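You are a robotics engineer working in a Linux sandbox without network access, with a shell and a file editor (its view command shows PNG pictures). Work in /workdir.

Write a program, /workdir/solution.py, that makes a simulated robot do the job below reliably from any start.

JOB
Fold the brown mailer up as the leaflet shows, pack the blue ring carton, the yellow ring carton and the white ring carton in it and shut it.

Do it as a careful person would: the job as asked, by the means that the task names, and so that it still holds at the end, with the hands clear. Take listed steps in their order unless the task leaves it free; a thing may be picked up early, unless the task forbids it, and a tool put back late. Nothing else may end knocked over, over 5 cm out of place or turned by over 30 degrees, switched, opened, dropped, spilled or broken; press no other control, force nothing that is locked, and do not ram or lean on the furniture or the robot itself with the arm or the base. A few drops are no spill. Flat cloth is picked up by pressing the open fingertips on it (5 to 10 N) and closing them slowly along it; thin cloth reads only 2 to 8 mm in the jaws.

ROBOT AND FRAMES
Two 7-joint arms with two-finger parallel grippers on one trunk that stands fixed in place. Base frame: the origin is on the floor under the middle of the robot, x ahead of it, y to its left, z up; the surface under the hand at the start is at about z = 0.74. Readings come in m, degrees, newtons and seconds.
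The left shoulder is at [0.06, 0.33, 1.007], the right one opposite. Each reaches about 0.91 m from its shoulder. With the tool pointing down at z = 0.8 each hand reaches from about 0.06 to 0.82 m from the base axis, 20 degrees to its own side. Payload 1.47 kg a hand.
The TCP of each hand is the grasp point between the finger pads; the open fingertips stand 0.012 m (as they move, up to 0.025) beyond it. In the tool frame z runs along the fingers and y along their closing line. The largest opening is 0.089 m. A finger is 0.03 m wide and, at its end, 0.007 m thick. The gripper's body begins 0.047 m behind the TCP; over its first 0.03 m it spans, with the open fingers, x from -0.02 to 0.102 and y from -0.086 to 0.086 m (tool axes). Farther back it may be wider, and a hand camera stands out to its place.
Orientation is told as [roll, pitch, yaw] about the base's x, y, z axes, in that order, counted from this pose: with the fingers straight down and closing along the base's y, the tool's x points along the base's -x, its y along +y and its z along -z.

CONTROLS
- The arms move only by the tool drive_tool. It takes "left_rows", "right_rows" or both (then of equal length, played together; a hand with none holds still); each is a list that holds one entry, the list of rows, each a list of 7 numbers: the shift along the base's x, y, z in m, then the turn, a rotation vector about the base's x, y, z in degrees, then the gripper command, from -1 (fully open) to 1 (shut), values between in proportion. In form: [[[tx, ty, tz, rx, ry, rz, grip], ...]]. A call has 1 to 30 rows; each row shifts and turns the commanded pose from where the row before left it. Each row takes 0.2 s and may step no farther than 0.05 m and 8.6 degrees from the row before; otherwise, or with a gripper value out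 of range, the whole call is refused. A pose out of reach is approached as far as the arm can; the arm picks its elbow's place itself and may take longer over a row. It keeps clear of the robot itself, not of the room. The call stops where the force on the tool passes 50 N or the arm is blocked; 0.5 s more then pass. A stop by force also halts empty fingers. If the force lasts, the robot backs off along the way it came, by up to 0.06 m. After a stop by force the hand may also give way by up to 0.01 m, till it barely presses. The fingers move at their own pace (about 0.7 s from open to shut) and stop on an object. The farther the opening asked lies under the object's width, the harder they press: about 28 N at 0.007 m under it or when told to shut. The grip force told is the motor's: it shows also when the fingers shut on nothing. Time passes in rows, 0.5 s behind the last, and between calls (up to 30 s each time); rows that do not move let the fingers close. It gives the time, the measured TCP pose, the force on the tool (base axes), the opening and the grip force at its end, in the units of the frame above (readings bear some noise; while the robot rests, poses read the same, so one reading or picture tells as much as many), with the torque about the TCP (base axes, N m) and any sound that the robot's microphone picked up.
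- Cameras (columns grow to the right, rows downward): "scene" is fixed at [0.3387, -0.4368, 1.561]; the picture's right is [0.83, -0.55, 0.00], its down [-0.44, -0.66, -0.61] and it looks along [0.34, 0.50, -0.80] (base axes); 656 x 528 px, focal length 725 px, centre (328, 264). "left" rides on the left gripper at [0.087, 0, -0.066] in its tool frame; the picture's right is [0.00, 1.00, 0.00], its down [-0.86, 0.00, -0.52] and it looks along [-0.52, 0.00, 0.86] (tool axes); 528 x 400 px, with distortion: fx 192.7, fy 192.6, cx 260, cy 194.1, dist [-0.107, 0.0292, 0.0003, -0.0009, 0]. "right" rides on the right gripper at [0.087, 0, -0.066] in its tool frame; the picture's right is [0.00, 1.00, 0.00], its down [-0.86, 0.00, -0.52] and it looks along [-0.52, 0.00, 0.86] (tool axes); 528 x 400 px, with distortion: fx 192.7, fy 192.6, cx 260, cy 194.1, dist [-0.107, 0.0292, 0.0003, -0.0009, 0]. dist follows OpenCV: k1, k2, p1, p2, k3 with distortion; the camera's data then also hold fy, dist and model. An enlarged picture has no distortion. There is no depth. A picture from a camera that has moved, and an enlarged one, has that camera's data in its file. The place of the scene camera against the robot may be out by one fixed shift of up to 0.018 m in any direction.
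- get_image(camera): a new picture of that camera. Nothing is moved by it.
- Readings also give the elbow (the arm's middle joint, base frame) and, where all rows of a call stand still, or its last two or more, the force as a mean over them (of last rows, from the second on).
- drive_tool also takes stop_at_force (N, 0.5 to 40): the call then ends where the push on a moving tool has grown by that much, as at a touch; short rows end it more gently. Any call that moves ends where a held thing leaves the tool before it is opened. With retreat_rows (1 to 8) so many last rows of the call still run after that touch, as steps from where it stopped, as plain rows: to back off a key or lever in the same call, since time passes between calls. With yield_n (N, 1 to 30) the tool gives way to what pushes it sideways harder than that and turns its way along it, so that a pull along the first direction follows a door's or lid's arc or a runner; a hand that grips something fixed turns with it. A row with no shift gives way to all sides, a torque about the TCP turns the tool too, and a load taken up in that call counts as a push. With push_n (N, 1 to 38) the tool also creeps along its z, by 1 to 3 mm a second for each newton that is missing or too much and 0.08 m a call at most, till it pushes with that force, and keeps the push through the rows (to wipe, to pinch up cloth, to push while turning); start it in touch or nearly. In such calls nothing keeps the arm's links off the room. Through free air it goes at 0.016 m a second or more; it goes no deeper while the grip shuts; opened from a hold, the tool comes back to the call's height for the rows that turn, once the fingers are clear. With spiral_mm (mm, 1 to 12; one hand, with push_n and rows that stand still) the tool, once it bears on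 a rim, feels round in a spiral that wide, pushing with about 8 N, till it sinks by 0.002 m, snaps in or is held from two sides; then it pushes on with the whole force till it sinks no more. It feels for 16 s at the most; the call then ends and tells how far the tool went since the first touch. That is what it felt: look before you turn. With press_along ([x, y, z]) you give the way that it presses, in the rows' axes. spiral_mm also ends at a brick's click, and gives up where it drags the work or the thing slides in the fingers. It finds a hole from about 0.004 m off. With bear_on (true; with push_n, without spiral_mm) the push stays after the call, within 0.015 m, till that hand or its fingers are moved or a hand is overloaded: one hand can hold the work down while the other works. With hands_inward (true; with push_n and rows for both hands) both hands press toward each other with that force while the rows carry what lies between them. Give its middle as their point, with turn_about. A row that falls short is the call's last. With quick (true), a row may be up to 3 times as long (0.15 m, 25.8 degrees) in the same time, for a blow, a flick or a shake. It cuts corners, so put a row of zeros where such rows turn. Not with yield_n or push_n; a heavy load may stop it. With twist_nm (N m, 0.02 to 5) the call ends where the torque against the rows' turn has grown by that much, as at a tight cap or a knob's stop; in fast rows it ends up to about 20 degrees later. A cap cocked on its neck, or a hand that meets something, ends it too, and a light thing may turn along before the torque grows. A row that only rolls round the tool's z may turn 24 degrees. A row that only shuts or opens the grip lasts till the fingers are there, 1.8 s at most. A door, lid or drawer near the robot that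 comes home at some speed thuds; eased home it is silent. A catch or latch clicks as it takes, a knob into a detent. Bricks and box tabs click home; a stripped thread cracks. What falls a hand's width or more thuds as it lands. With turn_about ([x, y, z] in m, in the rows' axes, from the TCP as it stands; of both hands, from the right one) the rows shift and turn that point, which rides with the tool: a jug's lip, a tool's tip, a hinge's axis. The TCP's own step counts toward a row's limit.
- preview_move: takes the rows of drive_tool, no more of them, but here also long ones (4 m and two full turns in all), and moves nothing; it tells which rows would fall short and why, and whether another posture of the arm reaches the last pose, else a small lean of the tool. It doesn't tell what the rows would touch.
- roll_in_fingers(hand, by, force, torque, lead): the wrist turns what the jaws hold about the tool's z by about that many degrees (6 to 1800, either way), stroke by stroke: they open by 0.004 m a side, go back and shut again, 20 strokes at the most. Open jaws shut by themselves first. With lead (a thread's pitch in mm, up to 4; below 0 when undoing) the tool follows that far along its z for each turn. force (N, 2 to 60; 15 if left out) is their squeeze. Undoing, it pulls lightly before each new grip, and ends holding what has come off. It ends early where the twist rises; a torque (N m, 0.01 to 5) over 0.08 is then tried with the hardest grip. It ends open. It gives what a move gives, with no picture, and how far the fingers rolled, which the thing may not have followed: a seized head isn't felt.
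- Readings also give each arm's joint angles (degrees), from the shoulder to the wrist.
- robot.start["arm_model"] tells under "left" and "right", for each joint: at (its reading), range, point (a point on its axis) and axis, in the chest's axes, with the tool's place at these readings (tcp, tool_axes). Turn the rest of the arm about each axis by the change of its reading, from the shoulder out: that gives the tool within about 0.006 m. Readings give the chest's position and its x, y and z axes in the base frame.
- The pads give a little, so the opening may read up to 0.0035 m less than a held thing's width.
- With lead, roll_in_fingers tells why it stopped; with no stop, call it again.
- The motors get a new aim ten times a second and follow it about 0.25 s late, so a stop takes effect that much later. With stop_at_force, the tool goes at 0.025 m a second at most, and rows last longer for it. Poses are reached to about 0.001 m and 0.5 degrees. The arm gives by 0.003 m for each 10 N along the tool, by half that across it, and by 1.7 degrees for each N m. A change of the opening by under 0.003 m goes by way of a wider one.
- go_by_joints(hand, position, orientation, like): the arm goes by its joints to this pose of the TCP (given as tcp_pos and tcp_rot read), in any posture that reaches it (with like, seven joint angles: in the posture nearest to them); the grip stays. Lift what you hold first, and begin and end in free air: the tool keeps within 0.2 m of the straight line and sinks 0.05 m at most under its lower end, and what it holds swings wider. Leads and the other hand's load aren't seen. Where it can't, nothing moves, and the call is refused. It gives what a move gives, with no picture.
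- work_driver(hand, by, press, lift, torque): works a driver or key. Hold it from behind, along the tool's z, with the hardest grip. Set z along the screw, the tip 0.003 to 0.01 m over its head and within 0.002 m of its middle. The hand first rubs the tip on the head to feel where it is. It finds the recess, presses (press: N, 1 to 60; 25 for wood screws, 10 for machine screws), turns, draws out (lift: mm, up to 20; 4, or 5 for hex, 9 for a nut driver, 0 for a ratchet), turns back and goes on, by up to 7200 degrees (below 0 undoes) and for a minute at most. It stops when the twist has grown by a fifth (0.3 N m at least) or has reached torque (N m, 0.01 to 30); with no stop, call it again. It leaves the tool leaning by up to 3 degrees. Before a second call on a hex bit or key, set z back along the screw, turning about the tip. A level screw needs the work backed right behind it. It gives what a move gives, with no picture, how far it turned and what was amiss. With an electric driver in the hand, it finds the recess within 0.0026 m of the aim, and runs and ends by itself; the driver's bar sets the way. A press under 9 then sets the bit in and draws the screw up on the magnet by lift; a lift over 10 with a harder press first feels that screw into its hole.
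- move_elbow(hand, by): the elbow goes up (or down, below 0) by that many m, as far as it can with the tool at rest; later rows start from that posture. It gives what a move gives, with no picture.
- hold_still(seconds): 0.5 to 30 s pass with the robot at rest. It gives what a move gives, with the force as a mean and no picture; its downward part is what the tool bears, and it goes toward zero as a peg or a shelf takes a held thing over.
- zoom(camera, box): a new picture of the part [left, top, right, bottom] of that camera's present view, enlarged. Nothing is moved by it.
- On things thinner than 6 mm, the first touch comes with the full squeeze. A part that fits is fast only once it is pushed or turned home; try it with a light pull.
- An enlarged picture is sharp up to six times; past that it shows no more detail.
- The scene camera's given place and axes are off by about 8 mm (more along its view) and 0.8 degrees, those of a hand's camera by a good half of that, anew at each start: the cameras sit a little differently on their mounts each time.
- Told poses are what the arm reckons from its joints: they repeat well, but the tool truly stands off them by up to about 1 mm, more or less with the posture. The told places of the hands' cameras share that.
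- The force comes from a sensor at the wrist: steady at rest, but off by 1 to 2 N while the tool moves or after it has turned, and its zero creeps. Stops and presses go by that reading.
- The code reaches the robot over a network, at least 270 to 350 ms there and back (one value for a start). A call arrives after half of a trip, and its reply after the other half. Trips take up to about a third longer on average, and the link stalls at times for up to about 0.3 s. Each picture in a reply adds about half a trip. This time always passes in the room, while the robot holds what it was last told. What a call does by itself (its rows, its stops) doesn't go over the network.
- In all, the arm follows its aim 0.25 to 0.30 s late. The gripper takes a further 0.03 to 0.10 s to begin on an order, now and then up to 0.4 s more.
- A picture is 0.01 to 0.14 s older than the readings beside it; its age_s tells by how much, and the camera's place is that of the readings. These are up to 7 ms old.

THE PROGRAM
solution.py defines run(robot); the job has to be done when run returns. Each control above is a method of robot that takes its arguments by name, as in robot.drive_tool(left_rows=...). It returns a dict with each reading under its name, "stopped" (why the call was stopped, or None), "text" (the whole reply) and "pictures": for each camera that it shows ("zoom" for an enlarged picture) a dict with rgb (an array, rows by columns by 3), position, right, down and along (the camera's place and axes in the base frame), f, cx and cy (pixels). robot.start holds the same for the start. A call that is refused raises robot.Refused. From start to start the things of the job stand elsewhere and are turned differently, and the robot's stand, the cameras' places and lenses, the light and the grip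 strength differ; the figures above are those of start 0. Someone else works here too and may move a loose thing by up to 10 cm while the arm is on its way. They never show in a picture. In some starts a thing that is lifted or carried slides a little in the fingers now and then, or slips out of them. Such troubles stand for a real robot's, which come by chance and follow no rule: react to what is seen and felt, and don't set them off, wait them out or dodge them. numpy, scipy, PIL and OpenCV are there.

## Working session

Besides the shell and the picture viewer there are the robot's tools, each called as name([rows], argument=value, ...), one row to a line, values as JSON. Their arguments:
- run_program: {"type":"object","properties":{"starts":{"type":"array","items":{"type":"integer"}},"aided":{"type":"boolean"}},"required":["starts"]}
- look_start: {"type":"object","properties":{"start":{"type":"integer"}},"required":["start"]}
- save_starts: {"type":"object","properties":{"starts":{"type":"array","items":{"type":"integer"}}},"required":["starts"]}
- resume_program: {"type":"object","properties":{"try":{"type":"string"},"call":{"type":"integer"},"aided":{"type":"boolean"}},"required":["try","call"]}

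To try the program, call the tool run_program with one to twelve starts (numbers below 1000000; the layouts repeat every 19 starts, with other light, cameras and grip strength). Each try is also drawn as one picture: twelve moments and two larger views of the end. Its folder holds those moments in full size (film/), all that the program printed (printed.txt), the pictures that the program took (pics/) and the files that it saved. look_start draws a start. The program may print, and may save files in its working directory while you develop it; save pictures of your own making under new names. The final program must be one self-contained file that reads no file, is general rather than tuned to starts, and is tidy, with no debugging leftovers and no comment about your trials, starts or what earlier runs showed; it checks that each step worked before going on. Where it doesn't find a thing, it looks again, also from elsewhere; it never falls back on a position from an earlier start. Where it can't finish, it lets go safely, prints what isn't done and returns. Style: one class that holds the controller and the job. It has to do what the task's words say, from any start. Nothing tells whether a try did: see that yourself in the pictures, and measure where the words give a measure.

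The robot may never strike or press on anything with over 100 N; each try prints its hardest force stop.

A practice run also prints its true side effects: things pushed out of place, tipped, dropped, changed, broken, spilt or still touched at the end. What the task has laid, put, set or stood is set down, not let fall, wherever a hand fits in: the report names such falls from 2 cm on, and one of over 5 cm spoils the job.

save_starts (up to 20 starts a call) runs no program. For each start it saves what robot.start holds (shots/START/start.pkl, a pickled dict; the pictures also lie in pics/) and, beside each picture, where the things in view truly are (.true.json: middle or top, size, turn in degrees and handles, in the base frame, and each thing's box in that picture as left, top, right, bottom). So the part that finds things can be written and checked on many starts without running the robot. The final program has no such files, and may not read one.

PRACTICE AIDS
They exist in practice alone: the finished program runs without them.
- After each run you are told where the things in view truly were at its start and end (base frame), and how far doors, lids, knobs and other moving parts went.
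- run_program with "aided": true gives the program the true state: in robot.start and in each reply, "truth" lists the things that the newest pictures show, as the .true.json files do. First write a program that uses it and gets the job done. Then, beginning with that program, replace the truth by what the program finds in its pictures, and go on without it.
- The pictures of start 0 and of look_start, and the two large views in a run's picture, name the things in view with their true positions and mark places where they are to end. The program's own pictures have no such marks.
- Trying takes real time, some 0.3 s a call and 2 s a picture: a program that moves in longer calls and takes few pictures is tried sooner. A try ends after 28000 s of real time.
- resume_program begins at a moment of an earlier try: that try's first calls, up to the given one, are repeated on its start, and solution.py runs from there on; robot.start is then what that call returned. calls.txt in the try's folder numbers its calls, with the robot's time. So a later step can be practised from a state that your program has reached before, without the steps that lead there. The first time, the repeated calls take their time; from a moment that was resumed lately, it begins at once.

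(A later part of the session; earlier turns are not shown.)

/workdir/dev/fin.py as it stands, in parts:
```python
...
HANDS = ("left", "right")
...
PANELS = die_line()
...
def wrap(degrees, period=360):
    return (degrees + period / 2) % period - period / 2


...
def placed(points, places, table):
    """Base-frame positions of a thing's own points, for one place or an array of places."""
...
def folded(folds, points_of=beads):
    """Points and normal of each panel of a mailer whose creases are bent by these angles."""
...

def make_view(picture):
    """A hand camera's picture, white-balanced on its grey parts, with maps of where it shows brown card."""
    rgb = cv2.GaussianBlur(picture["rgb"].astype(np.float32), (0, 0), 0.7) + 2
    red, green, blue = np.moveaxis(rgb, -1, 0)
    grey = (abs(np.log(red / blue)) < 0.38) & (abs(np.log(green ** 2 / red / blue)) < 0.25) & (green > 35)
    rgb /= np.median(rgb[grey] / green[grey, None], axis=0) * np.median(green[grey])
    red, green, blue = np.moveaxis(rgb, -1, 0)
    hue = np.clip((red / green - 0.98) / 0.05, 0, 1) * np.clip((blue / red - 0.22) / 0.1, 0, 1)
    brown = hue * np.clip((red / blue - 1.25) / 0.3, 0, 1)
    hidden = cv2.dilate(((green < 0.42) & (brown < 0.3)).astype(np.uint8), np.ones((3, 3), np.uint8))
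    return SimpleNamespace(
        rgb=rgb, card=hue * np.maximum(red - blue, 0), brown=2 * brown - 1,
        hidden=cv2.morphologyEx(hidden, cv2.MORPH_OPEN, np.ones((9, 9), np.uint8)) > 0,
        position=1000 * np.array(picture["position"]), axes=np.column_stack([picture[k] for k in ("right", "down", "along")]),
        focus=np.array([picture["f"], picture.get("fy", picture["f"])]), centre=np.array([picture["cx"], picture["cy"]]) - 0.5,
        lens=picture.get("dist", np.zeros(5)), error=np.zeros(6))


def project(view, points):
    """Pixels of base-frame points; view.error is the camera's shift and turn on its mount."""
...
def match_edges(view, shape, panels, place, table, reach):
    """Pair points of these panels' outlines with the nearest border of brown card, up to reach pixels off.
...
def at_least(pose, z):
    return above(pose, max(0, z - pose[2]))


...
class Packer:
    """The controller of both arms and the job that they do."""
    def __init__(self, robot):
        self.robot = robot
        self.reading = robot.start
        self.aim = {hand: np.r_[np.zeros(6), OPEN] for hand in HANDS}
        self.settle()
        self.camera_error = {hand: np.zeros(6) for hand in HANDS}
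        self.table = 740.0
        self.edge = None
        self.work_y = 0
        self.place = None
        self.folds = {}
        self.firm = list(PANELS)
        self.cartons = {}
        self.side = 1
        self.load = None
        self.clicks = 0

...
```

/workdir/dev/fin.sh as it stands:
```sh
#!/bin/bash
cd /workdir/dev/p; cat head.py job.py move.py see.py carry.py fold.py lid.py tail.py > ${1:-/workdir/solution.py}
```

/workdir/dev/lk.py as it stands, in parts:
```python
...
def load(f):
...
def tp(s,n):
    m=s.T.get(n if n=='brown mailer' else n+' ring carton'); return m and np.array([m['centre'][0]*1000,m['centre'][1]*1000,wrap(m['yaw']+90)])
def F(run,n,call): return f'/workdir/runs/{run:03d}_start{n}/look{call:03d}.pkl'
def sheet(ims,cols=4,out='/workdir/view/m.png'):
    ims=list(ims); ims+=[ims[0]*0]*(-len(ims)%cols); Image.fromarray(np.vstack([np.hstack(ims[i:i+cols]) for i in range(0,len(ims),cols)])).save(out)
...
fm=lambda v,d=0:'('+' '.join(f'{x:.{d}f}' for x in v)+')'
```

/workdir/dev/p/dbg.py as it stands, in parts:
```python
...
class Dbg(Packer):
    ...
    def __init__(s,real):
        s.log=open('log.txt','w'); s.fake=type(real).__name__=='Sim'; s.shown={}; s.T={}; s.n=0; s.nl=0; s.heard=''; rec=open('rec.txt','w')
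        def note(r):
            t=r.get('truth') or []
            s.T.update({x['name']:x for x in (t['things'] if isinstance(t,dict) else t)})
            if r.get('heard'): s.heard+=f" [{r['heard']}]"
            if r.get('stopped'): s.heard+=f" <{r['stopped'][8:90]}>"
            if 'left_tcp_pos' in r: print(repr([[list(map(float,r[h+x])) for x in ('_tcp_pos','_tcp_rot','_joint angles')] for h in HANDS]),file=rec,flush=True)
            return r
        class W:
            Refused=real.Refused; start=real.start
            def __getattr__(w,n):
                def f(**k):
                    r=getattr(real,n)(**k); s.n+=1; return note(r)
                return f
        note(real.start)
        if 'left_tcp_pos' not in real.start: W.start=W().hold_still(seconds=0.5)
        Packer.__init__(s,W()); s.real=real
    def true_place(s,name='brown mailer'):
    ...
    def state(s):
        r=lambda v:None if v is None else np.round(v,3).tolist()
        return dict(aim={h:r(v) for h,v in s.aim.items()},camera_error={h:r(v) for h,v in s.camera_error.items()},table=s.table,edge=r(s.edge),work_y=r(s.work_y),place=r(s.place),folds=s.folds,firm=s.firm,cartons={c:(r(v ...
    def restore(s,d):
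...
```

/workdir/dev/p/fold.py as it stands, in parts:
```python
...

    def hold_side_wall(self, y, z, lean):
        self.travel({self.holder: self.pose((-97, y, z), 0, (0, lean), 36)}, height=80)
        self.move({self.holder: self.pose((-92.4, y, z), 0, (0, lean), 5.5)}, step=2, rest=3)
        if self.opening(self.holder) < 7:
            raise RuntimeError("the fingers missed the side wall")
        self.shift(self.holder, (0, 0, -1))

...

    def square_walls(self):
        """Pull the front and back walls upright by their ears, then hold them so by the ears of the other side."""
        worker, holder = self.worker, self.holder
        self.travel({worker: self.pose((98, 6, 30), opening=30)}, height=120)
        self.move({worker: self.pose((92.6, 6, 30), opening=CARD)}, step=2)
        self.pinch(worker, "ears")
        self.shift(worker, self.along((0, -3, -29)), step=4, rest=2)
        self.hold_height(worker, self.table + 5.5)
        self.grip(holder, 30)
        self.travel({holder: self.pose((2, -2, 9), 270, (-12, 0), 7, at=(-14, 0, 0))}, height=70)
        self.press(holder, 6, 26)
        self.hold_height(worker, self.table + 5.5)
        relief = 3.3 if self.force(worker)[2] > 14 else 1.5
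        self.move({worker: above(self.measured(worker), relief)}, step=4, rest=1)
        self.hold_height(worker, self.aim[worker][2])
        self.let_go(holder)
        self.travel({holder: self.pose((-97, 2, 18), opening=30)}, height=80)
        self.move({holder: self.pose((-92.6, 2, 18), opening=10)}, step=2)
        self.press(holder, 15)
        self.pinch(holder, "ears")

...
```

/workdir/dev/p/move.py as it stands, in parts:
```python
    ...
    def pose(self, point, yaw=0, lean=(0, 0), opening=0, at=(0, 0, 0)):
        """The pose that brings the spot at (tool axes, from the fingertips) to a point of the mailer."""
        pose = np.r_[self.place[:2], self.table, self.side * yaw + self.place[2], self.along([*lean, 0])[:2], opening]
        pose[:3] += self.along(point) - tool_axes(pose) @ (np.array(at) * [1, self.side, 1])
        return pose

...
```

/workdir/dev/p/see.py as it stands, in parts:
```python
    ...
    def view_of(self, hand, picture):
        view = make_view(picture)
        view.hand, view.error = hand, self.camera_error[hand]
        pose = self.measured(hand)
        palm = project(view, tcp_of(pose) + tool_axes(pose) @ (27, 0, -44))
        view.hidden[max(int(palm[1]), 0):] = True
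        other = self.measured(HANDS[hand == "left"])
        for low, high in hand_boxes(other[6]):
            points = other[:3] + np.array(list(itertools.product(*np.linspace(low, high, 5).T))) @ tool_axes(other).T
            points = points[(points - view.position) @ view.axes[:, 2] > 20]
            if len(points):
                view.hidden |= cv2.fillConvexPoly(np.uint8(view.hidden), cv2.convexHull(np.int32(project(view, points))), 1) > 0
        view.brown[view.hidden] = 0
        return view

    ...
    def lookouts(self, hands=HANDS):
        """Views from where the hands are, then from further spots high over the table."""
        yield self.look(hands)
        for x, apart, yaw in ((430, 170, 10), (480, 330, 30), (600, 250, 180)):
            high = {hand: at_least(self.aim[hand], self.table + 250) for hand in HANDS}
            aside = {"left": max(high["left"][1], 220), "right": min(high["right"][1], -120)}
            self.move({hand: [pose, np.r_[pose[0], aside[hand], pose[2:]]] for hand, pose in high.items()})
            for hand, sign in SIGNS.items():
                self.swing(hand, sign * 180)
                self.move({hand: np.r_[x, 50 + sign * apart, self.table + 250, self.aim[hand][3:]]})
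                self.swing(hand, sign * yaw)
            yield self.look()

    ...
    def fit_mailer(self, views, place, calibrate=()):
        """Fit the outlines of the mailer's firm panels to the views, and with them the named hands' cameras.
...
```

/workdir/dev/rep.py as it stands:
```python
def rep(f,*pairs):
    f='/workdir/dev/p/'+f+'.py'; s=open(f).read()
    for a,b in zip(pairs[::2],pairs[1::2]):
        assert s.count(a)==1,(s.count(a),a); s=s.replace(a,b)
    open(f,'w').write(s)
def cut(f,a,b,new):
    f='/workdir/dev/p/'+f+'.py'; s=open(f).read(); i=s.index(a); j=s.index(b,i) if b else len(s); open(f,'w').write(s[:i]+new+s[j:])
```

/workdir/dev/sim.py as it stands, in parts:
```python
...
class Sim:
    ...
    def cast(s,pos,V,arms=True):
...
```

```bash
cd /workdir/runs/042_start84; for n in $(grep -n TROUBLE log.txt | cut -d: -f1); do sed -n "$((n-9)),$((n))p" log.txt | cut -c1-170; echo ..; done; cd ../042_start76;  a=$(grep -n "square_walls" log.txt | head -1 | cut -d: -f1); b=$(grep -n "TROUBLE" log.txt | head -1 | cut -d: -f1); sed -n "$((a+2)),${b}p" log.txt | cut -c1-170 | sed 's/square_walls/sq/; s/_side_wall//'; cd ../042_start81; n=$(grep -n TROUBLE log.txt | head -1 | cut -d: -f1); sed -n "$((n-6)),$((n))p" log.txt | cut -c1-170
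```

```text
  fit (709.4 -115.7 41.6) q0.00 err(64.4 -26.7 -44.4)
  fit (724.0 -65.7 31.6) q0.00 err(79.0 23.3 -54.4)
  fit (639.1 -128.6 111.6) q0.00 err(-5.9 -39.6 25.6)
  fit (646.5 -245.3 56.0) q0.00 err(1.5 -156.3 -30.0)
  fit (646.5 -85.3 32.7) q0.00 err(1.5 3.7 -53.3)
  fit (762.5 -106.6 54.9) q0.00 err(117.5 -17.6 -31.1)
  fit (779.6 -118.2 54.9) q0.00 err(134.6 -29.2 -31.1)
  fit (760.0 -80.4 56.0) q0.00 err(115.0 8.6 -30.0)
75 locate+2:lookouts t171 L(-160 79 190)f(-1 1 1) R(160 -79 175)f(0 0 0) 
TROUBLE right hand out of reach, approached as far as the arm can
..
  fit (712.3 -101.9 40.9) q0.00 err(67.3 -12.9 -45.1)
  fit (724.5 -61.7 32.0) q0.00 err(79.5 27.3 -54.0)
  fit (639.6 -129.4 112.0) q0.00 err(-5.4 -40.4 26.0)
  fit (647.0 -246.1 56.4) q0.00 err(2.0 -157.1 -29.6)
  fit (647.0 -86.1 32.0) q0.00 err(2.0 2.9 -54.0)
  fit (760.5 -80.6 55.3) q0.00 err(115.5 8.4 -30.7)
  fit (748.3 -97.0 55.3) q0.00 err(103.3 -8.0 -30.7)
  fit (760.5 -81.2 55.3) q0.00 err(115.5 7.8 -30.7)
92 locate+2:lookouts t199 L(-160 80 190)f(-1 1 0) R(159 -80 180)f(0 0 0) 
TROUBLE right hand out of reach, approached as far as the arm can
..
168 sq+4 t367 L(-93 6 30)f(0 -1 0)w3.1 M(1 1 1)-0/0 Lfe=88 Lbe=88 Lo=33 
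169 sq+5:pinch t373 L(-93 6 30)f(1 -1 0)w3.1 
170 sq+6:shift t376 L(-92 4 6)f(0 -4 12)w3.7 M(2 3 1)-1/0 B=92 Lo=26 
171 sq+8:grip t377 L(-92 4 6)f(0 -4 11)w3.7 R(55 -57 21)f(0 0 0)w29.9 
172 sq+9:travel t379 L(-92 4 6)f(0 -4 11)w3.7 R(12 -2 70)f(0 0 0)w8.2 
173 sq+9:travel t383 L(-92 4 6)f(0 -3 10)w3.7 R(12 -3 6)f(0 0 2)w8.2 
174 sq+10:press t385 L(-92 4 6)f(0 -2 9)w3.7 R(10 -1 5)f(2 -5 25) M(2 4 1)-1/0 
175 sq+10:press t386 L(-92 4 6)f(0 -2 9)w3.7 R(10 -1 5)f(1 -2 26) 
176 sq+13 t388 L(-91 4 8)f(1 2 0)w3.7 R(10 -1 5)f(2 -3 26) F=72 B=90 Lo=28 
177 sq+15:let_go t389 R(11 -1 6)f(0 0 1) M(2 3 1)-0/0 
178 sq+15:let_go t391 R(10 -1 7)f(1 0 2)w29.9 M(1 4 1)-0/0 Lfe=90 Lbe=89 
179 sq+15:let_go t392 R(11 -1 85)f(0 0 0)w29.9 M(1 5 2)-0/0 
180 sq+16:travel t394 R(199 -42 155)f(0 0 0)w29.9 M(0 5 1)-0/0 
182 sq+16:travel t402 R(97 2 80)f(0 0 1)w29.9 M(1 5 2)-0/0 
183 sq+16:travel t406 R(97 2 18)f(0 0 0)w29.9 M(1 5 1)-0/0 
184 sq+17 t407 R(92 1 18)f(0 0 0)w9.9 M(0 5 1)-0/0 Rfe=87 Rbe=87 
185 sq+18:press t410 R(92 2 3)f(2 -3 17)w9.9 M(0 5 2)-0/0 
186 sq+18:press t411 R(92 2 3)f(2 -3 20)w9.9 
187 sq+19:pinch t413 R(92 2 3)f(2 -2 20)w2.7 M(0 5 2)1/0 Lbe=90 Rfe=90 Rbe=90 
188 make_first+7:grip t414 L(-92 4 7)f(0 0 0)w9.9 R(92 2 3)f(2 -2 20)w2.7 Lfe=86 Lbe=87 
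189 make_first+8:travel t416 L(-130 -4 110)f(0 0 0)w59.8 R(92 2 3)f(2 -2 21)w2.7 Lfe=85 
  fold ('front', 0) 75 true 72.6
TROUBLE the front wall sprang back
28 approach+4:travel t67 L(-224 98 102)f(0 0 0) 
  carton yellow (653 272 68) (38, 60, 28) 0.90 err(1.1 0.3 0.3)
30 pick+2:travel t69 L(-222 96 75)f(1 -1 0)w63.7 y(697 235 754 248 0) 
31 pick+2:travel t73 L(-222 96 13)f(0 0 0)w63.7 y(718 218 754 248 0) 
32 pick+3:grip t74 L(-222 96 12)f(0 0 -1)w29.7 
33 pick+5:grip t75 L(-222 96 12)f(0 0 0)w63.7 
TROUBLE the fingers don't hold the carton by its sides
```

```bash
cd /workdir/runs/042_start84; awk '/raise the back/,/raise the front/' log.txt | grep -v "q0.00" | head -75 | cut -c1-150; ls look* | head -20 | tr '\n' ' '
```

```text
== raise the back wall 58
59 slide_blank+9:travel t137 L(174 178 155)f(1 0 0)w45.3 M(0 -1 1)1/0 
61 slide_blank+9:travel t143 L(93 241 71)f(-1 -1 0) R(-160 -82 71)f(0 0 0) 
  fit (674.8 -35.6 141.2) q0.83 err(-0.2 0.4 -0.8)
64 slide_blank+14:travel t146 L(94 241 35)f(0 -1 0) R(-160 -82 36)f(0 0 0) M(0 0 1)1/0 
65 slide_blank+14:travel t148 L(94 241 9)f(0 0 0) R(-160 -82 9)f(0 0 0) 
66 slide_blank+16 t149 L(93 242 2)f(0 0 0) R(-159 -82 2)f(0 0 0) 
68 slide_blank+18 t161 L(187 46 1)f(0 0 1) R(-213 76 1)f(2 0 2) M(-60 -10 2)-55/0 
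69 slide_blank+19 t162 L(191 46 71)f(1 0 0) R(-218 76 70)f(0 0 0) 
  fit (643.4 -89.5 86.0) q0.96 err(-1.6 -0.5 0.0)
72 slide_blank+9:travel t167 L(-159 80 71)f(-1 1 1) R(160 -79 71)f(0 0 -1) M(2 1 2)-0/0 
  fit (643.1 -86.9 86.0) q0.39 err(-1.9 2.1 0.0)
  fit (643.1 -86.9 86.0) q0.39 err(-1.9 2.1 0.0)
75 locate+2:lookouts t171 L(-160 79 190)f(-1 1 1) R(160 -79 175)f(0 0 0) 
TROUBLE right hand out of reach, approached as far as the arm can
77 <lambda>+0:let_go t172 L(-159 79 191)f(-1 1 1) R(159 -79 176)f(0 0 0) 
78 <lambda>+0:let_go t174 L(-159 79 191)f(-1 1 1)w30.1 R(159 -79 176)f(0 0 0)w30.1 
79 <lambda>+0:let_go t175 L(-159 79 191)f(-1 1 1)w30.1 R(159 -79 176)f(0 0 0)w30.1 
80 inspect+2:travel t178 L(-50 298 156)f(0 1 1)w30.1 R(-16 -202 155)f(0 0 0)w30.1 
83 inspect+2:travel t184 L(-51 298 156)f(0 2 0)w30.1 R(-16 -202 155)f(0 0 0)w30.1 
  fit (643.9 -90.3 86.4) q0.91 err(-1.1 -1.3 0.4)
86 slide_blank+9:travel t187 L(-48 299 154)f(0 2 0)w30.1 R(-17 -201 155)f(0 0 0)w30.1 M(1 1 2)-0/0 
89 slide_blank+9:travel t195 L(-160 79 71)f(-1 1 1) R(159 -79 71)f(0 0 0) 
  fit (643.1 -86.8 86.0) q0.37 err(-1.9 2.2 0.0)
  fit (643.1 -86.8 86.0) q0.37 err(-1.9 2.2 0.0)
92 locate+2:lookouts t199 L(-160 80 190)f(-1 1 0) R(159 -80 180)f(0 0 0) 
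TROUBLE right hand out of reach, approached as far as the arm can
94 <lambda>+0:let_go t201 L(-160 79 191)f(-1 1 1) R(159 -80 181)f(0 0 0) 
95 <lambda>+0:let_go t202 L(-160 79 191)f(-1 1 1)w30.1 R(158 -80 181)f(0 0 0)w30.1 
96 <lambda>+0:let_go t203 L(-160 79 191)f(-1 1 1)w30.1 R(158 -80 181)f(0 0 0)w30.1 
97 inspect+2:travel t206 L(-48 298 155)f(-1 1 1)w30.1 R(-18 -201 155)f(0 0 0)w30.1 
100 inspect+2:travel t213 L(-49 299 155)f(0 2 0)w30.1 R(-17 -201 155)f(0 0 0)w30.1 
  fit (644.2 -90.7 86.5) q0.90 err(-0.8 -1.7 0.5)
103 slide_blank+9:travel t215 L(-49 299 155)f(0 2 0)w30.1 R(-18 -201 155)f(0 0 0)w30.1 M(1 2 2)-0/0 
106 slide_blank+9:travel t224 L(-93 241 71)f(-1 1 1) R(159 -82 71)f(0 0 0) 
  fit (643.3 -87.2 86.0) q0.64 err(-1.7 1.8 -0.0)
  fit (643.3 -87.2 86.0) q0.64 err(-1.7 1.8 -0.0)
  fit (643.3 -87.2 86.0) q0.64 err(-1.7 1.8 -0.0)
  fit (643.3 -87.2 86.0) q0.64 err(-1.7 1.8 -0.0)
  fit (643.3 -87.2 86.0) q0.64 err(-1.7 1.8 -0.0)
  fit (643.3 -87.2 86.0) q0.64 err(-1.7 1.8 -0.0)
  fit (643.3 -87.2 86.0) q0.64 err(-1.7 1.8 -0.0)
  fit (643.3 -87.2 86.0) q0.64 err(-1.7 1.8 -0.0)
  fit (643.3 -87.2 86.0) q0.64 err(-1.7 1.8 -0.0)
  fit (643.3 -87.2 86.0) q0.64 err(-1.7 1.8 -0.0)
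  fit (764.9 -46.4 135.7) q0.17 err(119.9 42.6 49.7)
109 slide_blank+14:travel t229 L(-94 240 35)f(-1 1 1) R(160 -82 34)f(0 0 0) M(2 -2 2)0/0 
110 slide_blank+14:travel t231 L(-94 240 9)f(0 0 0) R(159 -82 9)f(0 0 0) 
111 slide_blank+16 t232 L(-93 242 2)f(0 0 0) R(160 -82 1)f(0 0 0) 
113 slide_blank+18 t241 L(44 239 1)f(0 -2 4) R(61 -160 1)f(1 2 4) M(-22 -10 2)-35/0 
114 slide_blank+19 t243 L(44 244 69)f(0 0 0) R(62 -166 69)f(0 0 0) 
  fit (620.6 -95.0 50.8) q0.83 err(-0.4 1.0 -0.2)
117 slide_blank+9:travel t246 L(-160 78 71)f(0 0 0) R(160 -78 72)f(0 0 0) M(1 -1 2)0/0 
  fit (620.7 -94.4 50.8) q0.37 err(-0.3 1.6 -0.2)
  fit (620.7 -94.4 50.8) q0.37 err(-0.3 1.6 -0.2)
120 locate+2:lookouts t251 L(-257 196 250)f(0 1 0) R(160 -78 250)f(0 0 0) 
122 locate+2:lookouts t257 L(-347 123 250)f(1 0 0) 
125 locate+2:lookouts t266 R(-132 -140 250)f(0 0 0) 
  fit (620.9 -98.6 50.6) q0.98 err(-0.1 -2.6 -0.4)
129 slide_blank+14:travel t275 R(103 -173 155)f(0 0 0) M(-2 2 2)0/0 
131 slide_blank+14:travel t282 L(-159 79 35)f(0 1 0) R(159 -79 35)f(0 0 0) 
132 slide_blank+14:travel t285 L(-160 79 9)f(0 0 0) R(160 -79 9)f(0 0 0) 
133 slide_blank+16 t286 L(-160 80 1)f(0 0 0) R(160 -79 1)f(0 0 0) 
135 slide_blank+18 t298 L(-154 219 1)f(-1 -1 3) R(-75 -120 1)f(0 2 3) M(-113 49 2)-50/0 
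136 slide_blank+19 t300 L(-154 223 69)f(0 1 0) R(-73 -125 70)f(0 0 0) 
  fit (564.5 10.0 0.7) q0.91 err(-0.5 -1.0 -0.3)
139 raise_back_wall+5:travel t303 R(199 -33 155)f(1 0 0) M(-1 1 2)0/0 
141 raise_back_wall+5:travel t308 L(-25 -121 60)f(-1 1 0) R(150 180 60)f(0 0 -1) 
142 raise_back_wall+5:travel t311 L(-25 -121 12)f(0 0 0) R(150 180 19)f(0 0 0) 
143 raise_back_wall+7:shift t314 L(-25 -120 -6)f(0 0 3) M(-1 -4 27)0/18 F=-3 
144 raise_back_wall+8 t316 R(100 181 19)f(0 0 0) 
145 raise_back_wall+9:shift t318 L(-25 -121 13)f(0 0 0) M(-1 -1 18)-1/9 F=-1 Lfe=2 
146 raise_back_wall+10:travel t320 L(-15 -24 46)f(1 0 -1) M(-1 -2 18)-1/9 
147 raise_back_wall+10:travel t322 L(-15 -24 31)f(0 0 0) 
148 raise_back_wall+11:press t325 L(-15 -22 11)f(-2 0 16) M(-1 0 4)0/2 F=2 B=11 lid=6 Rw=12 
look002.pkl look007.pkl look012.pkl look017.pkl look025.pkl look029.pkl look037.pkl look043.pkl look051.pkl look058.pkl look063.pkl look071.pkl look074.pkl look085.pkl look091.pkl look102.pkl look108.pkl look116.pkl look119.pkl look128.pkl 
```

```bash
cd /workdir/dev; cat > q1.py <<'E'
from lk import *
s,V=load(F(42,84,74)); ims=[]
p=tp(s,'brown mailer'); sh=folded(s.folds)
for v in V:
    im=v.raw.copy(); m=match_edges(v,sh,s.firm,p,s.table,4); print(len(m[0]),m[3])
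    for u in project(v,placed(m[0],p,s.table)): cv2.circle(im,tuple(np.int32(u)),1,(0,255,0),-1)
    ims+=[im,np.uint8(np.clip(np.dstack([v.card*255,(v.brown+1)*100,v.hidden*200]),0,255))]
sheet(ims,2)
E
python q1.py
```

```text
0 113
74 74
```

View /workdir/view/m.png

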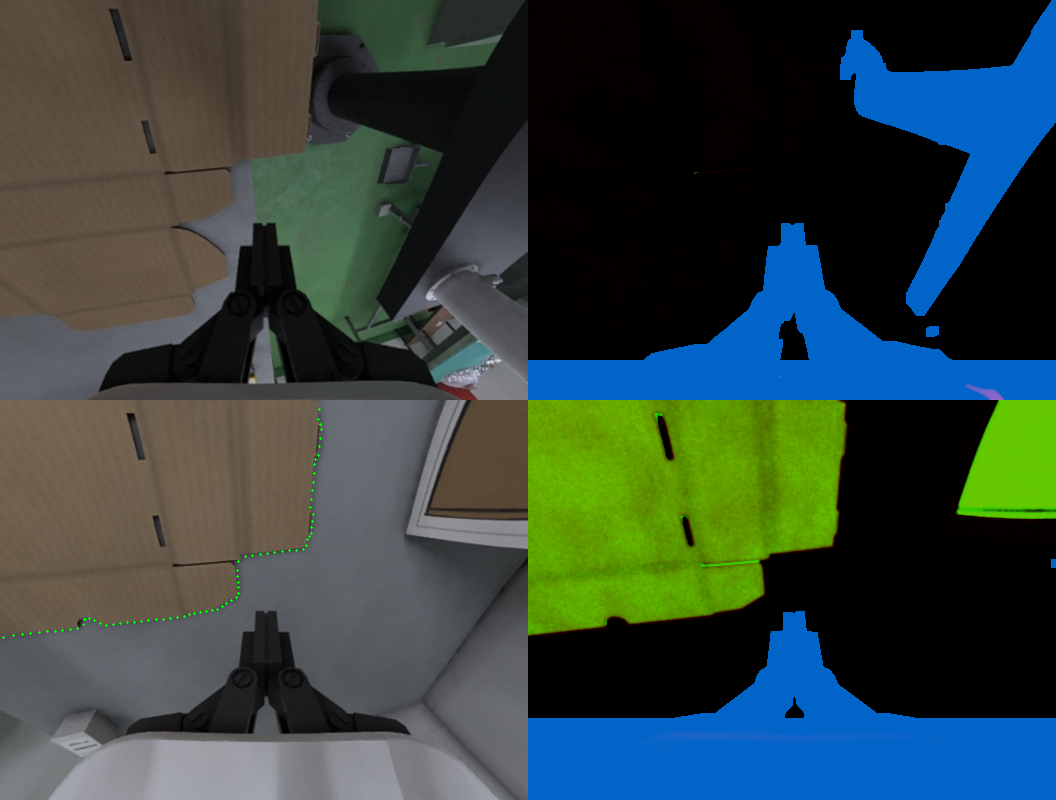

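```bash
cd /workdir/dev; cat > q1.py <<'E'
from lk import *
for d in sorted(glob.glob('/workdir/runs/042_start*')+glob.glob('/workdir/runs/038_start*')):
    R={h:[] for h in HANDS}
    for f in sorted(glob.glob(d+'/look*.pkl'))[:60]:
        for h,p in pickle.load(open(f,'rb'))['pics'].items():
            rgb=cv2.GaussianBlur(cv2.imdecode(p['rgb'],1).astype(np.float32),(0,0),.7)+2
            red, green, blue = np.moveaxis(rgb, -1, 0)
            grey = (abs(np.log(red / blue)) < 0.38) & (abs(np.log(green ** 2 / red / blue)) < 0.25) & (green > 35)
            c=np.median(rgb[grey] / green[grey, None], axis=0)
            R[h].append((np.log(c[0]/c[2]),-np.log(c[0]*c[2]),np.median(green[grey])))
    print(d[-11:],' | '.join(f"rb {v[0,0]:.2f} {v[1,0]:.2f} [{v[:,0].min():.2f} {np.median(v[:,0]):.2f} {v[:,0].max():.2f}] g {v[0,1]:.2f} [{v[:,1].min():.2f} {v[:,1].max():.2f}] L {v[0,2]:.0f} [{v[:,2].min():.0f} {v[:,2].max():.0f}]" for v in map(np.array,R.values())))
E
python q1.py | sed 's/0\././g'
```

```text
038_start40 rb .09 .09 [.08 .08 .09] g .05 [.04 .05] L 99 [88 112] | rb .09 .09 [.09 .09 .10] g .01 [-.00 .02] L 99 [79 107]
038_start44 rb -.04 -.04 [-.05 -.05 -.03] g -.03 [-.05 -.03] L 94 [78 108] | rb -.00 -.01 [-.01 -.00 .01] g -.01 [-.02 -.01] L 94 [79 103]
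038_start45 rb .03 .03 [.02 .03 .05] g .03 [.02 .03] L 115 [99 141] | rb .07 .07 [.07 .07 .08] g .09 [.08 .09] L 116 [102 125]
038_start47 rb .03 .03 [.02 .03 .04] g .04 [.03 .04] L 99 [79 122] | rb .06 .06 [.06 .06 .08] g .05 [.04 .05] L 105 [83 112]
038_start48 rb .01 .01 [-.00 .01 .01] g .03 [.02 .04] L 128 [86 129] | rb .02 .01 [.01 .01 .02] g .04 [.03 .04] L 102 [88 104]
038_start49 rb -.00 .00 [-.01 -.00 .03] g -.02 [-.03 -.01] L 115 [70 115] | rb -.07 -.07 [-.08 -.07 -.03] g -.02 [-.03 -.01] L 106 [86 106]
038_start51 rb -.07 -.07 [-.08 -.08 .02] g .08 [.07 .09] L 102 [90 128] | rb .01 .00 [-.00 .00 .01] g .05 [.04 .05] L 110 [92 112]
038_start53 rb .06 .06 [.05 .05 .06] g .05 [.04 .05] L 100 [94 130] | rb .08 .07 [.06 .07 .08] g .03 [.02 .03] L 97 [80 102]
038_start54 rb .10 .09 [.09 .10 .11] g .03 [.02 .05] L 131 [94 137] | rb .09 .08 [.08 .09 .10] g .03 [.02 .04] L 95 [81 100]
038_start58 rb -.12 -.12 [-.13 -.13 -.09] g -.02 [-.02 -.01] L 101 [79 103] | rb -.05 -.05 [-.07 -.06 -.04] g -.00 [-.02 -.00] L 96 [84 106]
038_start60 rb .07 .08 [.07 .07 .08] g .03 [.02 .03] L 110 [93 117] | rb .01 .01 [.01 .01 .02] g .02 [.01 .02] L 104 [84 106]
038_start62 rb .15 .15 [.14 .15 .15] g .02 [.01 .02] L 119 [91 134] | rb .14 .14 [.14 .14 .15] g .06 [.05 .07] L 94 [70 94]
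042_start76 rb .07 .06 [.06 .06 .07] g .07 [.06 .07] L 98 [80 118] | rb .06 .05 [.05 .05 .07] g .02 [.01 .02] L 100 [86 107]
042_start77 rb .04 .04 [.03 .03 .04] g .03 [.02 .03] L 131 [88 134] | rb -.02 -.02 [-.03 -.03 -.02] g .11 [.11 .12] L 90 [73 92]
042_start78 rb .11 .11 [.09 .10 .11] g .09 [.08 .10] L 101 [87 121] | rb .17 .17 [.16 .17 .18] g .09 [.09 .10] L 96 [79 98]
042_start79 rb -.02 -.02 [-.03 -.03 -.01] g .03 [.02 .04] L 124 [96 147] | rb -.02 -.02 [-.03 -.02 -.01] g .04 [.03 .04] L 127 [109 136]
042_start80 rb -.01 -.01 [-.02 -.02 -.01] g .05 [.04 .05] L 111 [90 131] | rb .08 .07 [.06 .07 .10] g .04 [.01 .04] L 124 [97 124]
042_start81 rb -.03 -.02 [-.04 -.03 -.01] g .06 [.05 .06] L 110 [93 129] | rb .03 .03 [.03 .03 .04] g .04 [.04 .05] L 87 [71 88]
042_start82 rb .04 .03 [.03 .03 .04] g .01 [-.00 .01] L 103 [90 126] | rb .03 .02 [.02 .02 .03] g .02 [.01 .02] L 122 [89 122]
042_start83 rb .06 .06 [.05 .06 .09] g .04 [.03 .05] L 103 [77 119] | rb .06 .06 [.06 .06 .07] g .07 [.05 .07] L 94 [77 100]
042_start84 rb -.08 -.08 [-.10 -.09 .34] g -.02 [-.03 .03] L 90 [75 100] | rb -.08 -.08 [-.09 -.08 -.03] g .00 [-.03 .01] L 115 [80 115]
042_start85 rb .02 .02 [.01 .01 .02] g .07 [.05 .07] L 104 [89 130] | rb -.02 -.02 [-.03 -.02 -.01] g .08 [.07 .09] L 131 [113 138]
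042_start86 rb .06 .05 [.04 .05 .06] g .07 [.05 .07] L 112 [86 133] | rb .04 .04 [.03 .04 .05] g .08 [.07 .08] L 109 [88 113]
042_start87 rb -.01 -.01 [-.02 -.01 .00] g .03 [.02 .04] L 127 [111 164] | rb .00 -.00 [-.01 -.00 .01] g .01 [.01 .02] L 131 [100 131]
```

```bash
cd /workdir/dev; cat > e1.py <<'E'
from rep import *
cut('head','def make_view','    hue = np.clip','''def grey_pixels(rgb, spread):
    red, green, blue = np.moveaxis(rgb, -1, 0)
    return rgb[(abs(np.log(red / blue)) < 1.5 * spread) & (abs(np.log(green ** 2 / red / blue)) < spread) & (green > 35)]


def colour_cast(picture):
    """A camera's tint, from a picture that shows much of the grey table."""
    grey = grey_pixels(cv2.blur(picture["rgb"] + 2.0, (3, 3)), 0.25)
    return np.median(grey / grey[:, 1:2], axis=0)


def make_view(picture, cast):
    """A hand camera's picture, balanced so that the table is 1 in each colour, with maps of where it shows brown card."""
    rgb = cv2.GaussianBlur(np.float32((picture["rgb"] + 2.0) / cast), (0, 0), 0.7)
    rgb /= np.median(grey_pixels(rgb, 0.17)[:, 1])
    red, green, blue = np.moveaxis(rgb, -1, 0)
''')
rep('see','view = make_view(picture)','view = make_view(picture, self.cast[hand])',
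'''            high = {hand: at_least(self.aim[hand], self.table + 250) for hand in HANDS}
''','''            high = {hand: np.r_[min(pose[0], 560), pose[1], self.table + 250, pose[3:]] for hand, pose in self.aim.items()}
''')
rep('job','''        self.table = 740.0
''','''        self.cast = {hand: colour_cast(robot.start["pictures"][hand]) for hand in HANDS}
        self.table = 740.0
''')
rep('dbg','''        Packer.__init__(s,W()); s.real=real''','''        if not all(h in W.start.get('pictures',{}) for h in HANDS): W.start={**W.start,'pictures':{h:{'rgb':np.full((9,9,3),99,np.uint8)} for h in HANDS}}
        Packer.__init__(s,W()); s.real=real''',"table=s.table,edge","cast={h:r(v) for h,v in s.cast.items()},table=s.table,edge")
s=open('lk.py').read().replace("    V=[]\n","""    if 'cast' not in d['state']: s.cast={h:colour_cast({'rgb':cv2.imdecode(p['rgb'],1)}) for h,p in pickle.load(open(f[:-7]+'002.pkl','rb'))['pics'].items()}
    V=[]\n""");open('lk.py','w').write(s)
E
python e1.py; cat > q1.py <<'E'
from lk import *
from multiprocessing import Pool
def one(d):
    out=[];qs=[];es=[]
    for f in sorted(glob.glob(d+'/look*.pkl'))[3:26]:
        s,V=load(f)
        if 'locate' not in s.where: continue
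        t=tp(s,'brown mailer'); p,q=s.fit_mailer(V,s.place); qs.append(q); es.append(abs(wrap(p-t)))
        if q<.8 or es[-1].max()>3: out.append(f'{f[-7:-4]} q{q:.2f} {fm(wrap(p-t),1)}')
    return f"{d[-11:]} n{len(qs)} minq {min(qs):.2f} {fm(np.max(es,0),1)} "+' '.join(out)
for r in Pool(2).imap(one,sorted(glob.glob('/workdir/runs/042_start*')+glob.glob('/workdir/runs/037_start1[2478]')+glob.glob('/workdir/runs/038_start5[18]'))): print(r)
for f in sorted(glob.glob('/workdir/shots/*/start.pkl')):
    d=pickle.load(open(f,'rb')); print(*(fm(np.log(colour_cast(d['pictures'][h]))[::2]*100) for h in HANDS),end='; ')
E
OMP_NUM_THREADS=1 OPENBLAS_NUM_THREADS=1 python q1.py
```

```text
037_start12 n13 minq 0.95 (1.1 1.0 0.6) 
037_start14 n12 minq 0.93 (1.6 1.6 1.0) 
037_start17 n12 minq 0.89 (1.2 1.5 0.5) 
037_start18 n13 minq 0.95 (0.9 1.3 0.6) 
038_start51 n13 minq 0.89 (1.2 1.3 0.8) 
038_start58 n12 minq 0.90 (0.7 1.7 0.5) 
042_start76 n12 minq 0.97 (0.8 0.9 0.7) 
042_start77 n13 minq 0.97 (1.7 1.8 0.5) 
042_start78 n14 minq 0.84 (1.2 1.5 0.6) 
042_start79 n13 minq 0.96 (0.8 0.5 0.6) 
042_start80 n13 minq 0.81 (0.9 2.1 0.7) 
042_start81 n12 minq 0.91 (1.5 3.0 0.5) 
042_start82 n15 minq 0.61 (3.2 3.8 1.2) 056 q0.78 (0.2 1.2 0.1) 061 q0.63 (0.3 0.8 -0.2) 069 q0.81 (-3.2 -1.7 -1.2) 072 q0.62 (-0.8 -3.8 -0.3) 081 q0.61 (-3.1 -0.5 0.1) 086 q0.76 (-1.2 -0.9 0.1) 093 q0.78 (-0.8 -1.5 0.4) 096 q0.80 (-0.7 1.3 -0.2) 103 q0.78 (-0.6 1.4 0.2) 129 q0.74 (-1.3 -1.5 0.1) 147 q0.78 (-1.8 -1.1 -0.0) 253 q0.76 (0.0 -1.2 -0.2) 281 q0.68 (-3.0 -1.4 -0.6)
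042_start83 n13 minq 0.95 (0.9 2.2 0.7) 
042_start84 n17 minq 0.67 (1.7 2.5 0.8) 108 q0.67 (-1.7 1.5 0.0)
042_start85 n13 minq 0.94 (1.2 1.5 0.6) 
042_start86 n13 minq 0.86 (0.9 1.9 0.7) 
042_start87 n12 minq 0.94 (1.0 0.7 0.7) 
(-2 -2) (4 -7); (-3 -0) (-5 2); (2 -7) (2 -6); (5 -7) (2 -6); (2 -7) (1 -7); (-5 1) (-2 -0); (-0 -6) (-1 -5); (2 -4) (3 -7); (-3 -1) (-10 2); (3 -2) (-2 -0); (-3 -2) (-7 -1); (7 -8) (-2 -6); (-4 1) (-5 -2); (-1 -3) (-0 -6); (5 -10) (5 -11); (0 1) (1 -2); (-12 4) (-2 -0); (7 -8) (2 -6); (-1 -7) (4 -10); (3 -6) (3 -6); (6 -6) (3 -4); (4 -9) (3 -9); (3 -4) (2 -3); (2 -10) (0 -10); (2 -5) (5 -9); (-3 0) (-4 2); (1 -2) (-4 -2); (-1 -4) (3 -7); (-5 -4) (-1 -5); (8 -14) (4 -14); (5 -6) (3 -6); (-3 -4) (-2 -5); (8 -8) (4 -5); (9 -9) (8 -8); (4 -7) (-4 -2); (3 -4) (5 -8); (4 -5) (-1 -4); (8 -14) (-3 -6); 
```

```bash
cd /workdir/dev; grep -o " q[01]\.[0-9]*" /workdir/runs/042_start82/log.txt | uniq | tr -d '\n' | cut -c1-500; cat > q1.py <<'E'
from lk import *
ims=[]
for a in ((42,82,72),):
  s,V=load(F(*a)); print(s.cast)
  p=tp(s,'brown mailer'); sh=folded(s.folds)
  for v in V:
    im=v.raw.copy(); m=match_edges(v,sh,s.firm,p,s.table,4); print(len(m[0]),m[3])
    for u in project(v,placed(m[0],p,s.table)): cv2.circle(im,tuple(np.int32(u)),1,(0,255,0),-1)
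    ims+=[im,np.uint8(np.clip(np.dstack([v.card*255,(v.brown+1)*100,v.hidden*200]),0,255))]
sheet(ims,2)
E
python q1.py; grep -m3 fit /workdir/runs/042_start82/log.txt
```

```text
 q0.99 q0.95 q0.78 q0.65 q0.14 q0.11 q0.65 q0.81 q0.62 q0.19 q0.62 q0.24 q0.61 q0.17 q0.61 q0.21 q0.00 q0.76 q0.15 q0.79 q0.76 q0.79 q0.77 q0.00 q0.77 q0.80 q0.97 q0.98 q0.76 q0.77 q0.76 q0.77 q0.76 q0.13 q0.75 q0.16 q0.11 q0.75 q0.69 q0.68 q0.17 q0.48 q0.49 q0.48 q0.09 q0.49 q0.98 q0.65 q0.74 q0.30 q0.18 q0.74 q0.65 q0.74 q0.00 q0.17 q0.55 q0.14 q0.55 q0.31 q0.55 q0.23 q0.55 q0.97 q0.76 q0.31 q0.10 q0.76 q0.64 q0.77 q0.26 q0.22 q0.26 q0.88 q0.65 q0.16 q0.18 q0.65 q0.77 q0.64 q0.15 q0.21 q0.23 q
{'left': array([1.0131209 , 1.        , 0.97529644]), 'right': array([1.00445269, 1.        , 0.97736489])}
77 80
69 70
  fit (593.0 47.7 145.1) q0.99 err(3.0 -0.3 0.1) (2.8 -1.8 -6.4 -0.1 -0.6 -0.1) (-2.8 2.1 8.0 -0.4 -0.4 0.0)
  fit (589.4 48.2 145.0) q0.95 err(-0.6 0.2 0.0) (-0.7 -8.0 -8.7 -0.2 -0.6 -0.1) (-1.0 -0.5 7.5 -0.4 -0.5 0.1)
  fit (590.2 49.2 145.1) q0.78 err(0.2 1.2 0.1)
```

View /workdir/view/m.png

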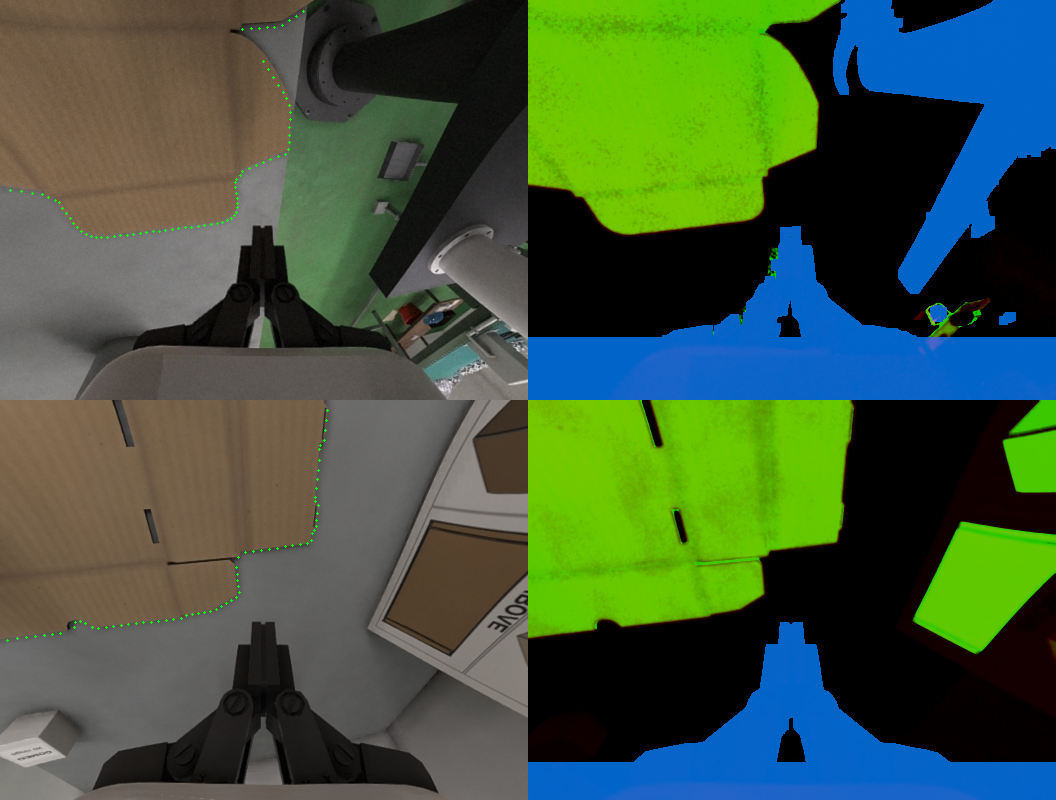

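```bash
cd /workdir/dev; cat > cal.py <<'E'
from lk import *
from multiprocessing import Pool
def one(d):
    L=[]
    for f in sorted(glob.glob(d+'/look*.pkl'))[:22]:
        s,V=load(f)
        if not s.folds: L+=[(v,tp(s,'brown mailer'),f[-7:-4]) for v in V]; E=s.camera_error
    sh=folded({}); out=d[-11:]
    for h in HANDS:
      for intr in (0,1):
        VV=[x for x in L if x[0].hand==h]; x=np.r_[E[h],0,0,0]; base=[(v.focus.copy(),v.centre.copy()) for v,_,_ in VV]
        def res(x):
            r=[]
            for (v,p,_),m,b in zip(VV,M,base):
                v.error=x[:6]; v.focus=b[0]*(1+intr*x[6]/100); v.centre=b[1]+intr*x[7:9]
                r.append((project(v,placed(m[0],p,740))*m[1]).sum(1)-m[2])
            return np.concatenate(r)
        for v,_,_ in VV: v.error=x[:6]
        for reach in (10,5,3):
            M=[match_edges(v,sh,list(PANELS),p,740,reach) for v,p,_ in VV]
            x=least_squares(res,x,loss='cauchy',f_scale=1).x
        out+=(f"\n  {h[0]} used{fm(E[h],1)} best{fm(x[:6],1)} r{np.median(abs(res(x))):.2f}" if not intr else f" intr{fm(x[6:],1)} r{np.median(abs(res(x))):.2f}")
    return out
for r in Pool(2).imap(one,sorted(sum((glob.glob('/workdir/runs/'+a) for a in sys.argv[1:]),[]))): print(r)
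E
OMP_NUM_THREADS=1 OPENBLAS_NUM_THREADS=1 python cal.py '042_start8[0-4]' 042_start78
```

```text
042_start78
  l used(-4.5 -4.4 8.5 0.5 0.7 -0.4) best(-4.6 -2.9 9.2 0.7 0.8 -0.3) r0.38 intr(-0.8 -1.4 -0.2) r0.33
  r used(0.0 -0.9 -3.4 0.2 -0.1 0.3) best(-1.0 -0.0 -3.3 0.4 -0.0 0.2) r0.31 intr(0.0 -0.2 0.0) r0.31
042_start80
  l used(-1.1 -1.4 -4.7 0.1 -0.2 -0.4) best(0.1 -0.4 -4.7 0.3 -0.4 -0.1) r0.37 intr(-0.2 0.2 0.3) r0.36
  r used(2.1 -4.3 -3.7 0.2 -0.5 0.2) best(3.5 -2.1 -2.3 0.5 -0.7 0.3) r0.51 intr(-1.0 0.4 -0.3) r0.44
042_start81
  l used(-0.6 -1.2 -5.5 0.2 0.2 -0.2) best(1.5 -0.2 -5.3 0.5 -0.1 -0.1) r0.50 intr(0.5 0.1 0.9) r0.52
  r used(-2.8 -0.4 5.2 -0.3 -0.2 0.1) best(-5.6 0.7 6.3 -0.0 0.2 -0.1) r0.36 intr(-0.3 0.4 -0.8) r0.36
042_start82
  l used(-0.7 -8.0 -8.7 -0.2 -0.6 -0.1) best(-0.5 -5.1 -6.5 -0.1 -0.4 -0.4) r0.55 intr(-0.0 -0.5 -1.4) r0.54
  r used(-1.0 -0.5 7.5 -0.4 -0.5 0.1) best(-1.6 0.8 7.9 -0.1 -0.5 0.1) r0.51 intr(-0.4 -0.7 -0.6) r0.45
042_start83
  l used(-4.8 -1.5 -2.9 0.1 0.1 0.4) best(-5.0 -1.6 -3.1 0.1 0.2 0.0) r0.39 intr(-1.2 -0.1 -1.5) r0.30
  r used(-3.4 3.2 -4.7 -0.5 -0.2 0.3) best(-4.5 3.3 -3.6 -0.6 -0.0 0.1) r0.54 intr(-0.3 -0.1 -0.5) r0.54
042_start84
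  l used(-1.2 -1.5 7.1 -0.1 -0.4 0.7) best(-1.4 -0.4 8.8 -0.1 -0.2 0.5) r0.47 intr(-0.7 -1.5 0.4) r0.41
  r used(-2.4 4.5 -2.1 -0.2 -0.6 0.1) best(-1.3 5.6 -1.6 -0.0 -0.6 -0.1) r0.60 intr(-1.1 1.5 -1.2) r0.59
```

```bash
cd /workdir/dev; cat > cal2.py <<'E'
from lk import *
from multiprocessing import Pool
def one(d):
    A=[load(f) for f in sorted(glob.glob(d+'/look*.pkl'))]
    s0=A[2][0]; t0=tp(s0,'brown mailer')
    same=[(s,V) for s,V in A[3:] if not s.folds and abs(wrap(tp(s,'brown mailer')-t0)).max()<0.6 and len(V)==2]
    near=A[1][1]+A[2][1]
    sets={'A':near,'B':near+A[0][1],'C':near+same[0][1],'D':near+A[0][1]+sum((V for s,V in same),[])}
    tests=[(s,V) for s,V in A if 'locate' in s.where and len(V)==2 and 2<=len(s.folds)][:7]
    out=[]
    for k,VV in sets.items():
        E={h:A[1][0].camera_error[h].copy() for h in HANDS}; s0.camera_error=E
        for v in VV: v.error=E[v.hand]
        p,q=s0.fit_mailer(VV,t0,HANDS); R=[]
        for s,V in tests:
            s.camera_error=E
            for v in V: v.error=E[v.hand]
            t=tp(s,'brown mailer'); p,q=s.fit_mailer(V,t); R.append(np.r_[wrap(p-t),q])
        R=np.array(R); out.append(np.r_[abs(R[:,:3]).max(0),R[:,3].min()])
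    return d[-11:],np.array(out)
T=[]
for d,r in Pool(2).imap(one,sorted(sum((glob.glob('/workdir/runs/'+a) for a in sys.argv[1:]),[]))): print(d,*(fm(x[:3],1)+f'{x[3]:.2f}' for x in r)); T.append(r)
print(np.mean(T,0).round(2))
E
OMP_NUM_THREADS=1 OPENBLAS_NUM_THREADS=1 python cal2.py '042_start*'
```

```text
042_start76 (0.8 0.8 0.7)0.98 (0.7 0.6 0.7)0.98 (0.8 0.7 0.7)0.98 (0.8 0.9 0.7)0.98
042_start77 (1.4 1.6 0.5)0.97 (1.4 1.4 0.5)0.98 (1.3 1.6 0.5)0.98 (1.4 1.6 0.5)0.98
042_start78 (0.9 0.9 0.5)0.94 (0.8 0.8 0.4)0.93 (0.8 0.6 0.5)0.95 (0.6 1.1 0.5)0.94
042_start79 (0.8 0.4 0.6)0.97 (0.8 0.3 0.6)0.96 (0.8 0.3 0.6)0.96 (0.7 0.3 0.6)0.96
042_start80 (0.9 2.1 0.6)0.97 (0.9 1.8 0.6)0.96 (1.3 1.9 0.6)0.97 (1.0 1.6 0.6)0.91
042_start81 (1.5 1.7 0.4)0.93 (1.5 1.5 0.4)0.96 (1.7 1.7 0.4)0.93 (1.6 1.9 0.5)0.92
042_start82 (3.0 2.9 0.6)0.48 (1.5 2.0 0.3)0.83 (1.5 2.6 0.3)0.79 (1.0 3.1 0.5)0.78
042_start83 (0.6 0.7 0.7)0.95 (0.6 0.6 0.7)0.96 (0.8 0.8 0.7)0.95 (0.7 0.7 0.7)0.97
042_start84 (1.0 1.0 0.4)0.96 (1.0 0.9 0.3)0.97 (0.9 1.3 0.3)0.94 (0.8 1.6 0.5)0.89
042_start85 (0.5 0.9 0.5)0.95 (0.3 0.9 0.4)0.93 (0.3 0.7 0.4)0.93 (0.2 0.8 0.4)0.94
042_start86 (0.9 2.0 0.4)0.89 (0.9 1.7 0.5)0.91 (0.9 1.9 0.5)0.84 (1.0 2.4 0.5)0.81
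042_start87 (0.6 0.7 0.4)0.94 (0.8 0.7 0.5)0.93 (1.0 0.6 0.5)0.94 (1.1 0.6 0.5)0.92
[[1.07 1.29 0.54 0.91]
 [0.94 1.1  0.5  0.94]
 [1.01 1.22 0.49 0.93]
 [0.91 1.38 0.54 0.92]]
```

```bash
cd /workdir/dev; cat > q1.py <<'E'
from lk import *
A=[load(f) for f in sorted(glob.glob('/workdir/runs/042_start82/look*.pkl'))[:3]]
s0=A[2][0]; t0=tp(s0,'brown mailer'); VV=A[1][1]+A[2][1]+A[0][1]
E={h:A[1][0].camera_error[h].copy() for h in HANDS}; s0.camera_error=E
for v in VV: v.error=E[v.hand]
print(s0.fit_mailer(VV,t0,HANDS),{h:fm(e,1) for h,e in E.items()})
ims=[]
for v in VV:
    p,q=s0.fit_mailer([v],t0); m=match_edges(v,folded({}),s0.firm,p,740,4); print(v.hand,fm(v.position),fm(p-t0,1),round(q,2),len(m[0]))
    im=v.raw.copy()
    for u in project(v,placed(m[0],p,740)): cv2.circle(im,tuple(np.int32(u)),1,(0,255,0),-1)
    ims.append(cv2.resize(im,None,fx=.7,fy=.7))
sheet(ims[::2],3)
E
python q1.py
```

```text
(array([589.20793222,  47.81295634, 145.18476737]), np.float64(0.9810276679841897)) {'left': '(-0.9 -6.7 -7.4 -0.2 -0.4 -0.3)', 'right': '(-2.0 -0.2 7.6 -0.3 -0.4 0.0)'}
left (606 269 1006) (-0.6 -1.1 0.4) 1.0 232
right (606 -116 1004) (-0.4 0.9 0.1) 0.99 223
left (456 182 1006) (-1.6 -2.0 0.3) 1.0 152
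right (456 -30 1005) (-1.2 0.5 0.1) 0.98 183
left (281 280 1150) (-0.3 -1.3 0.3) 0.99 224
right (364 -99 1115) (0.1 0.5 0.0) 0.99 239
```

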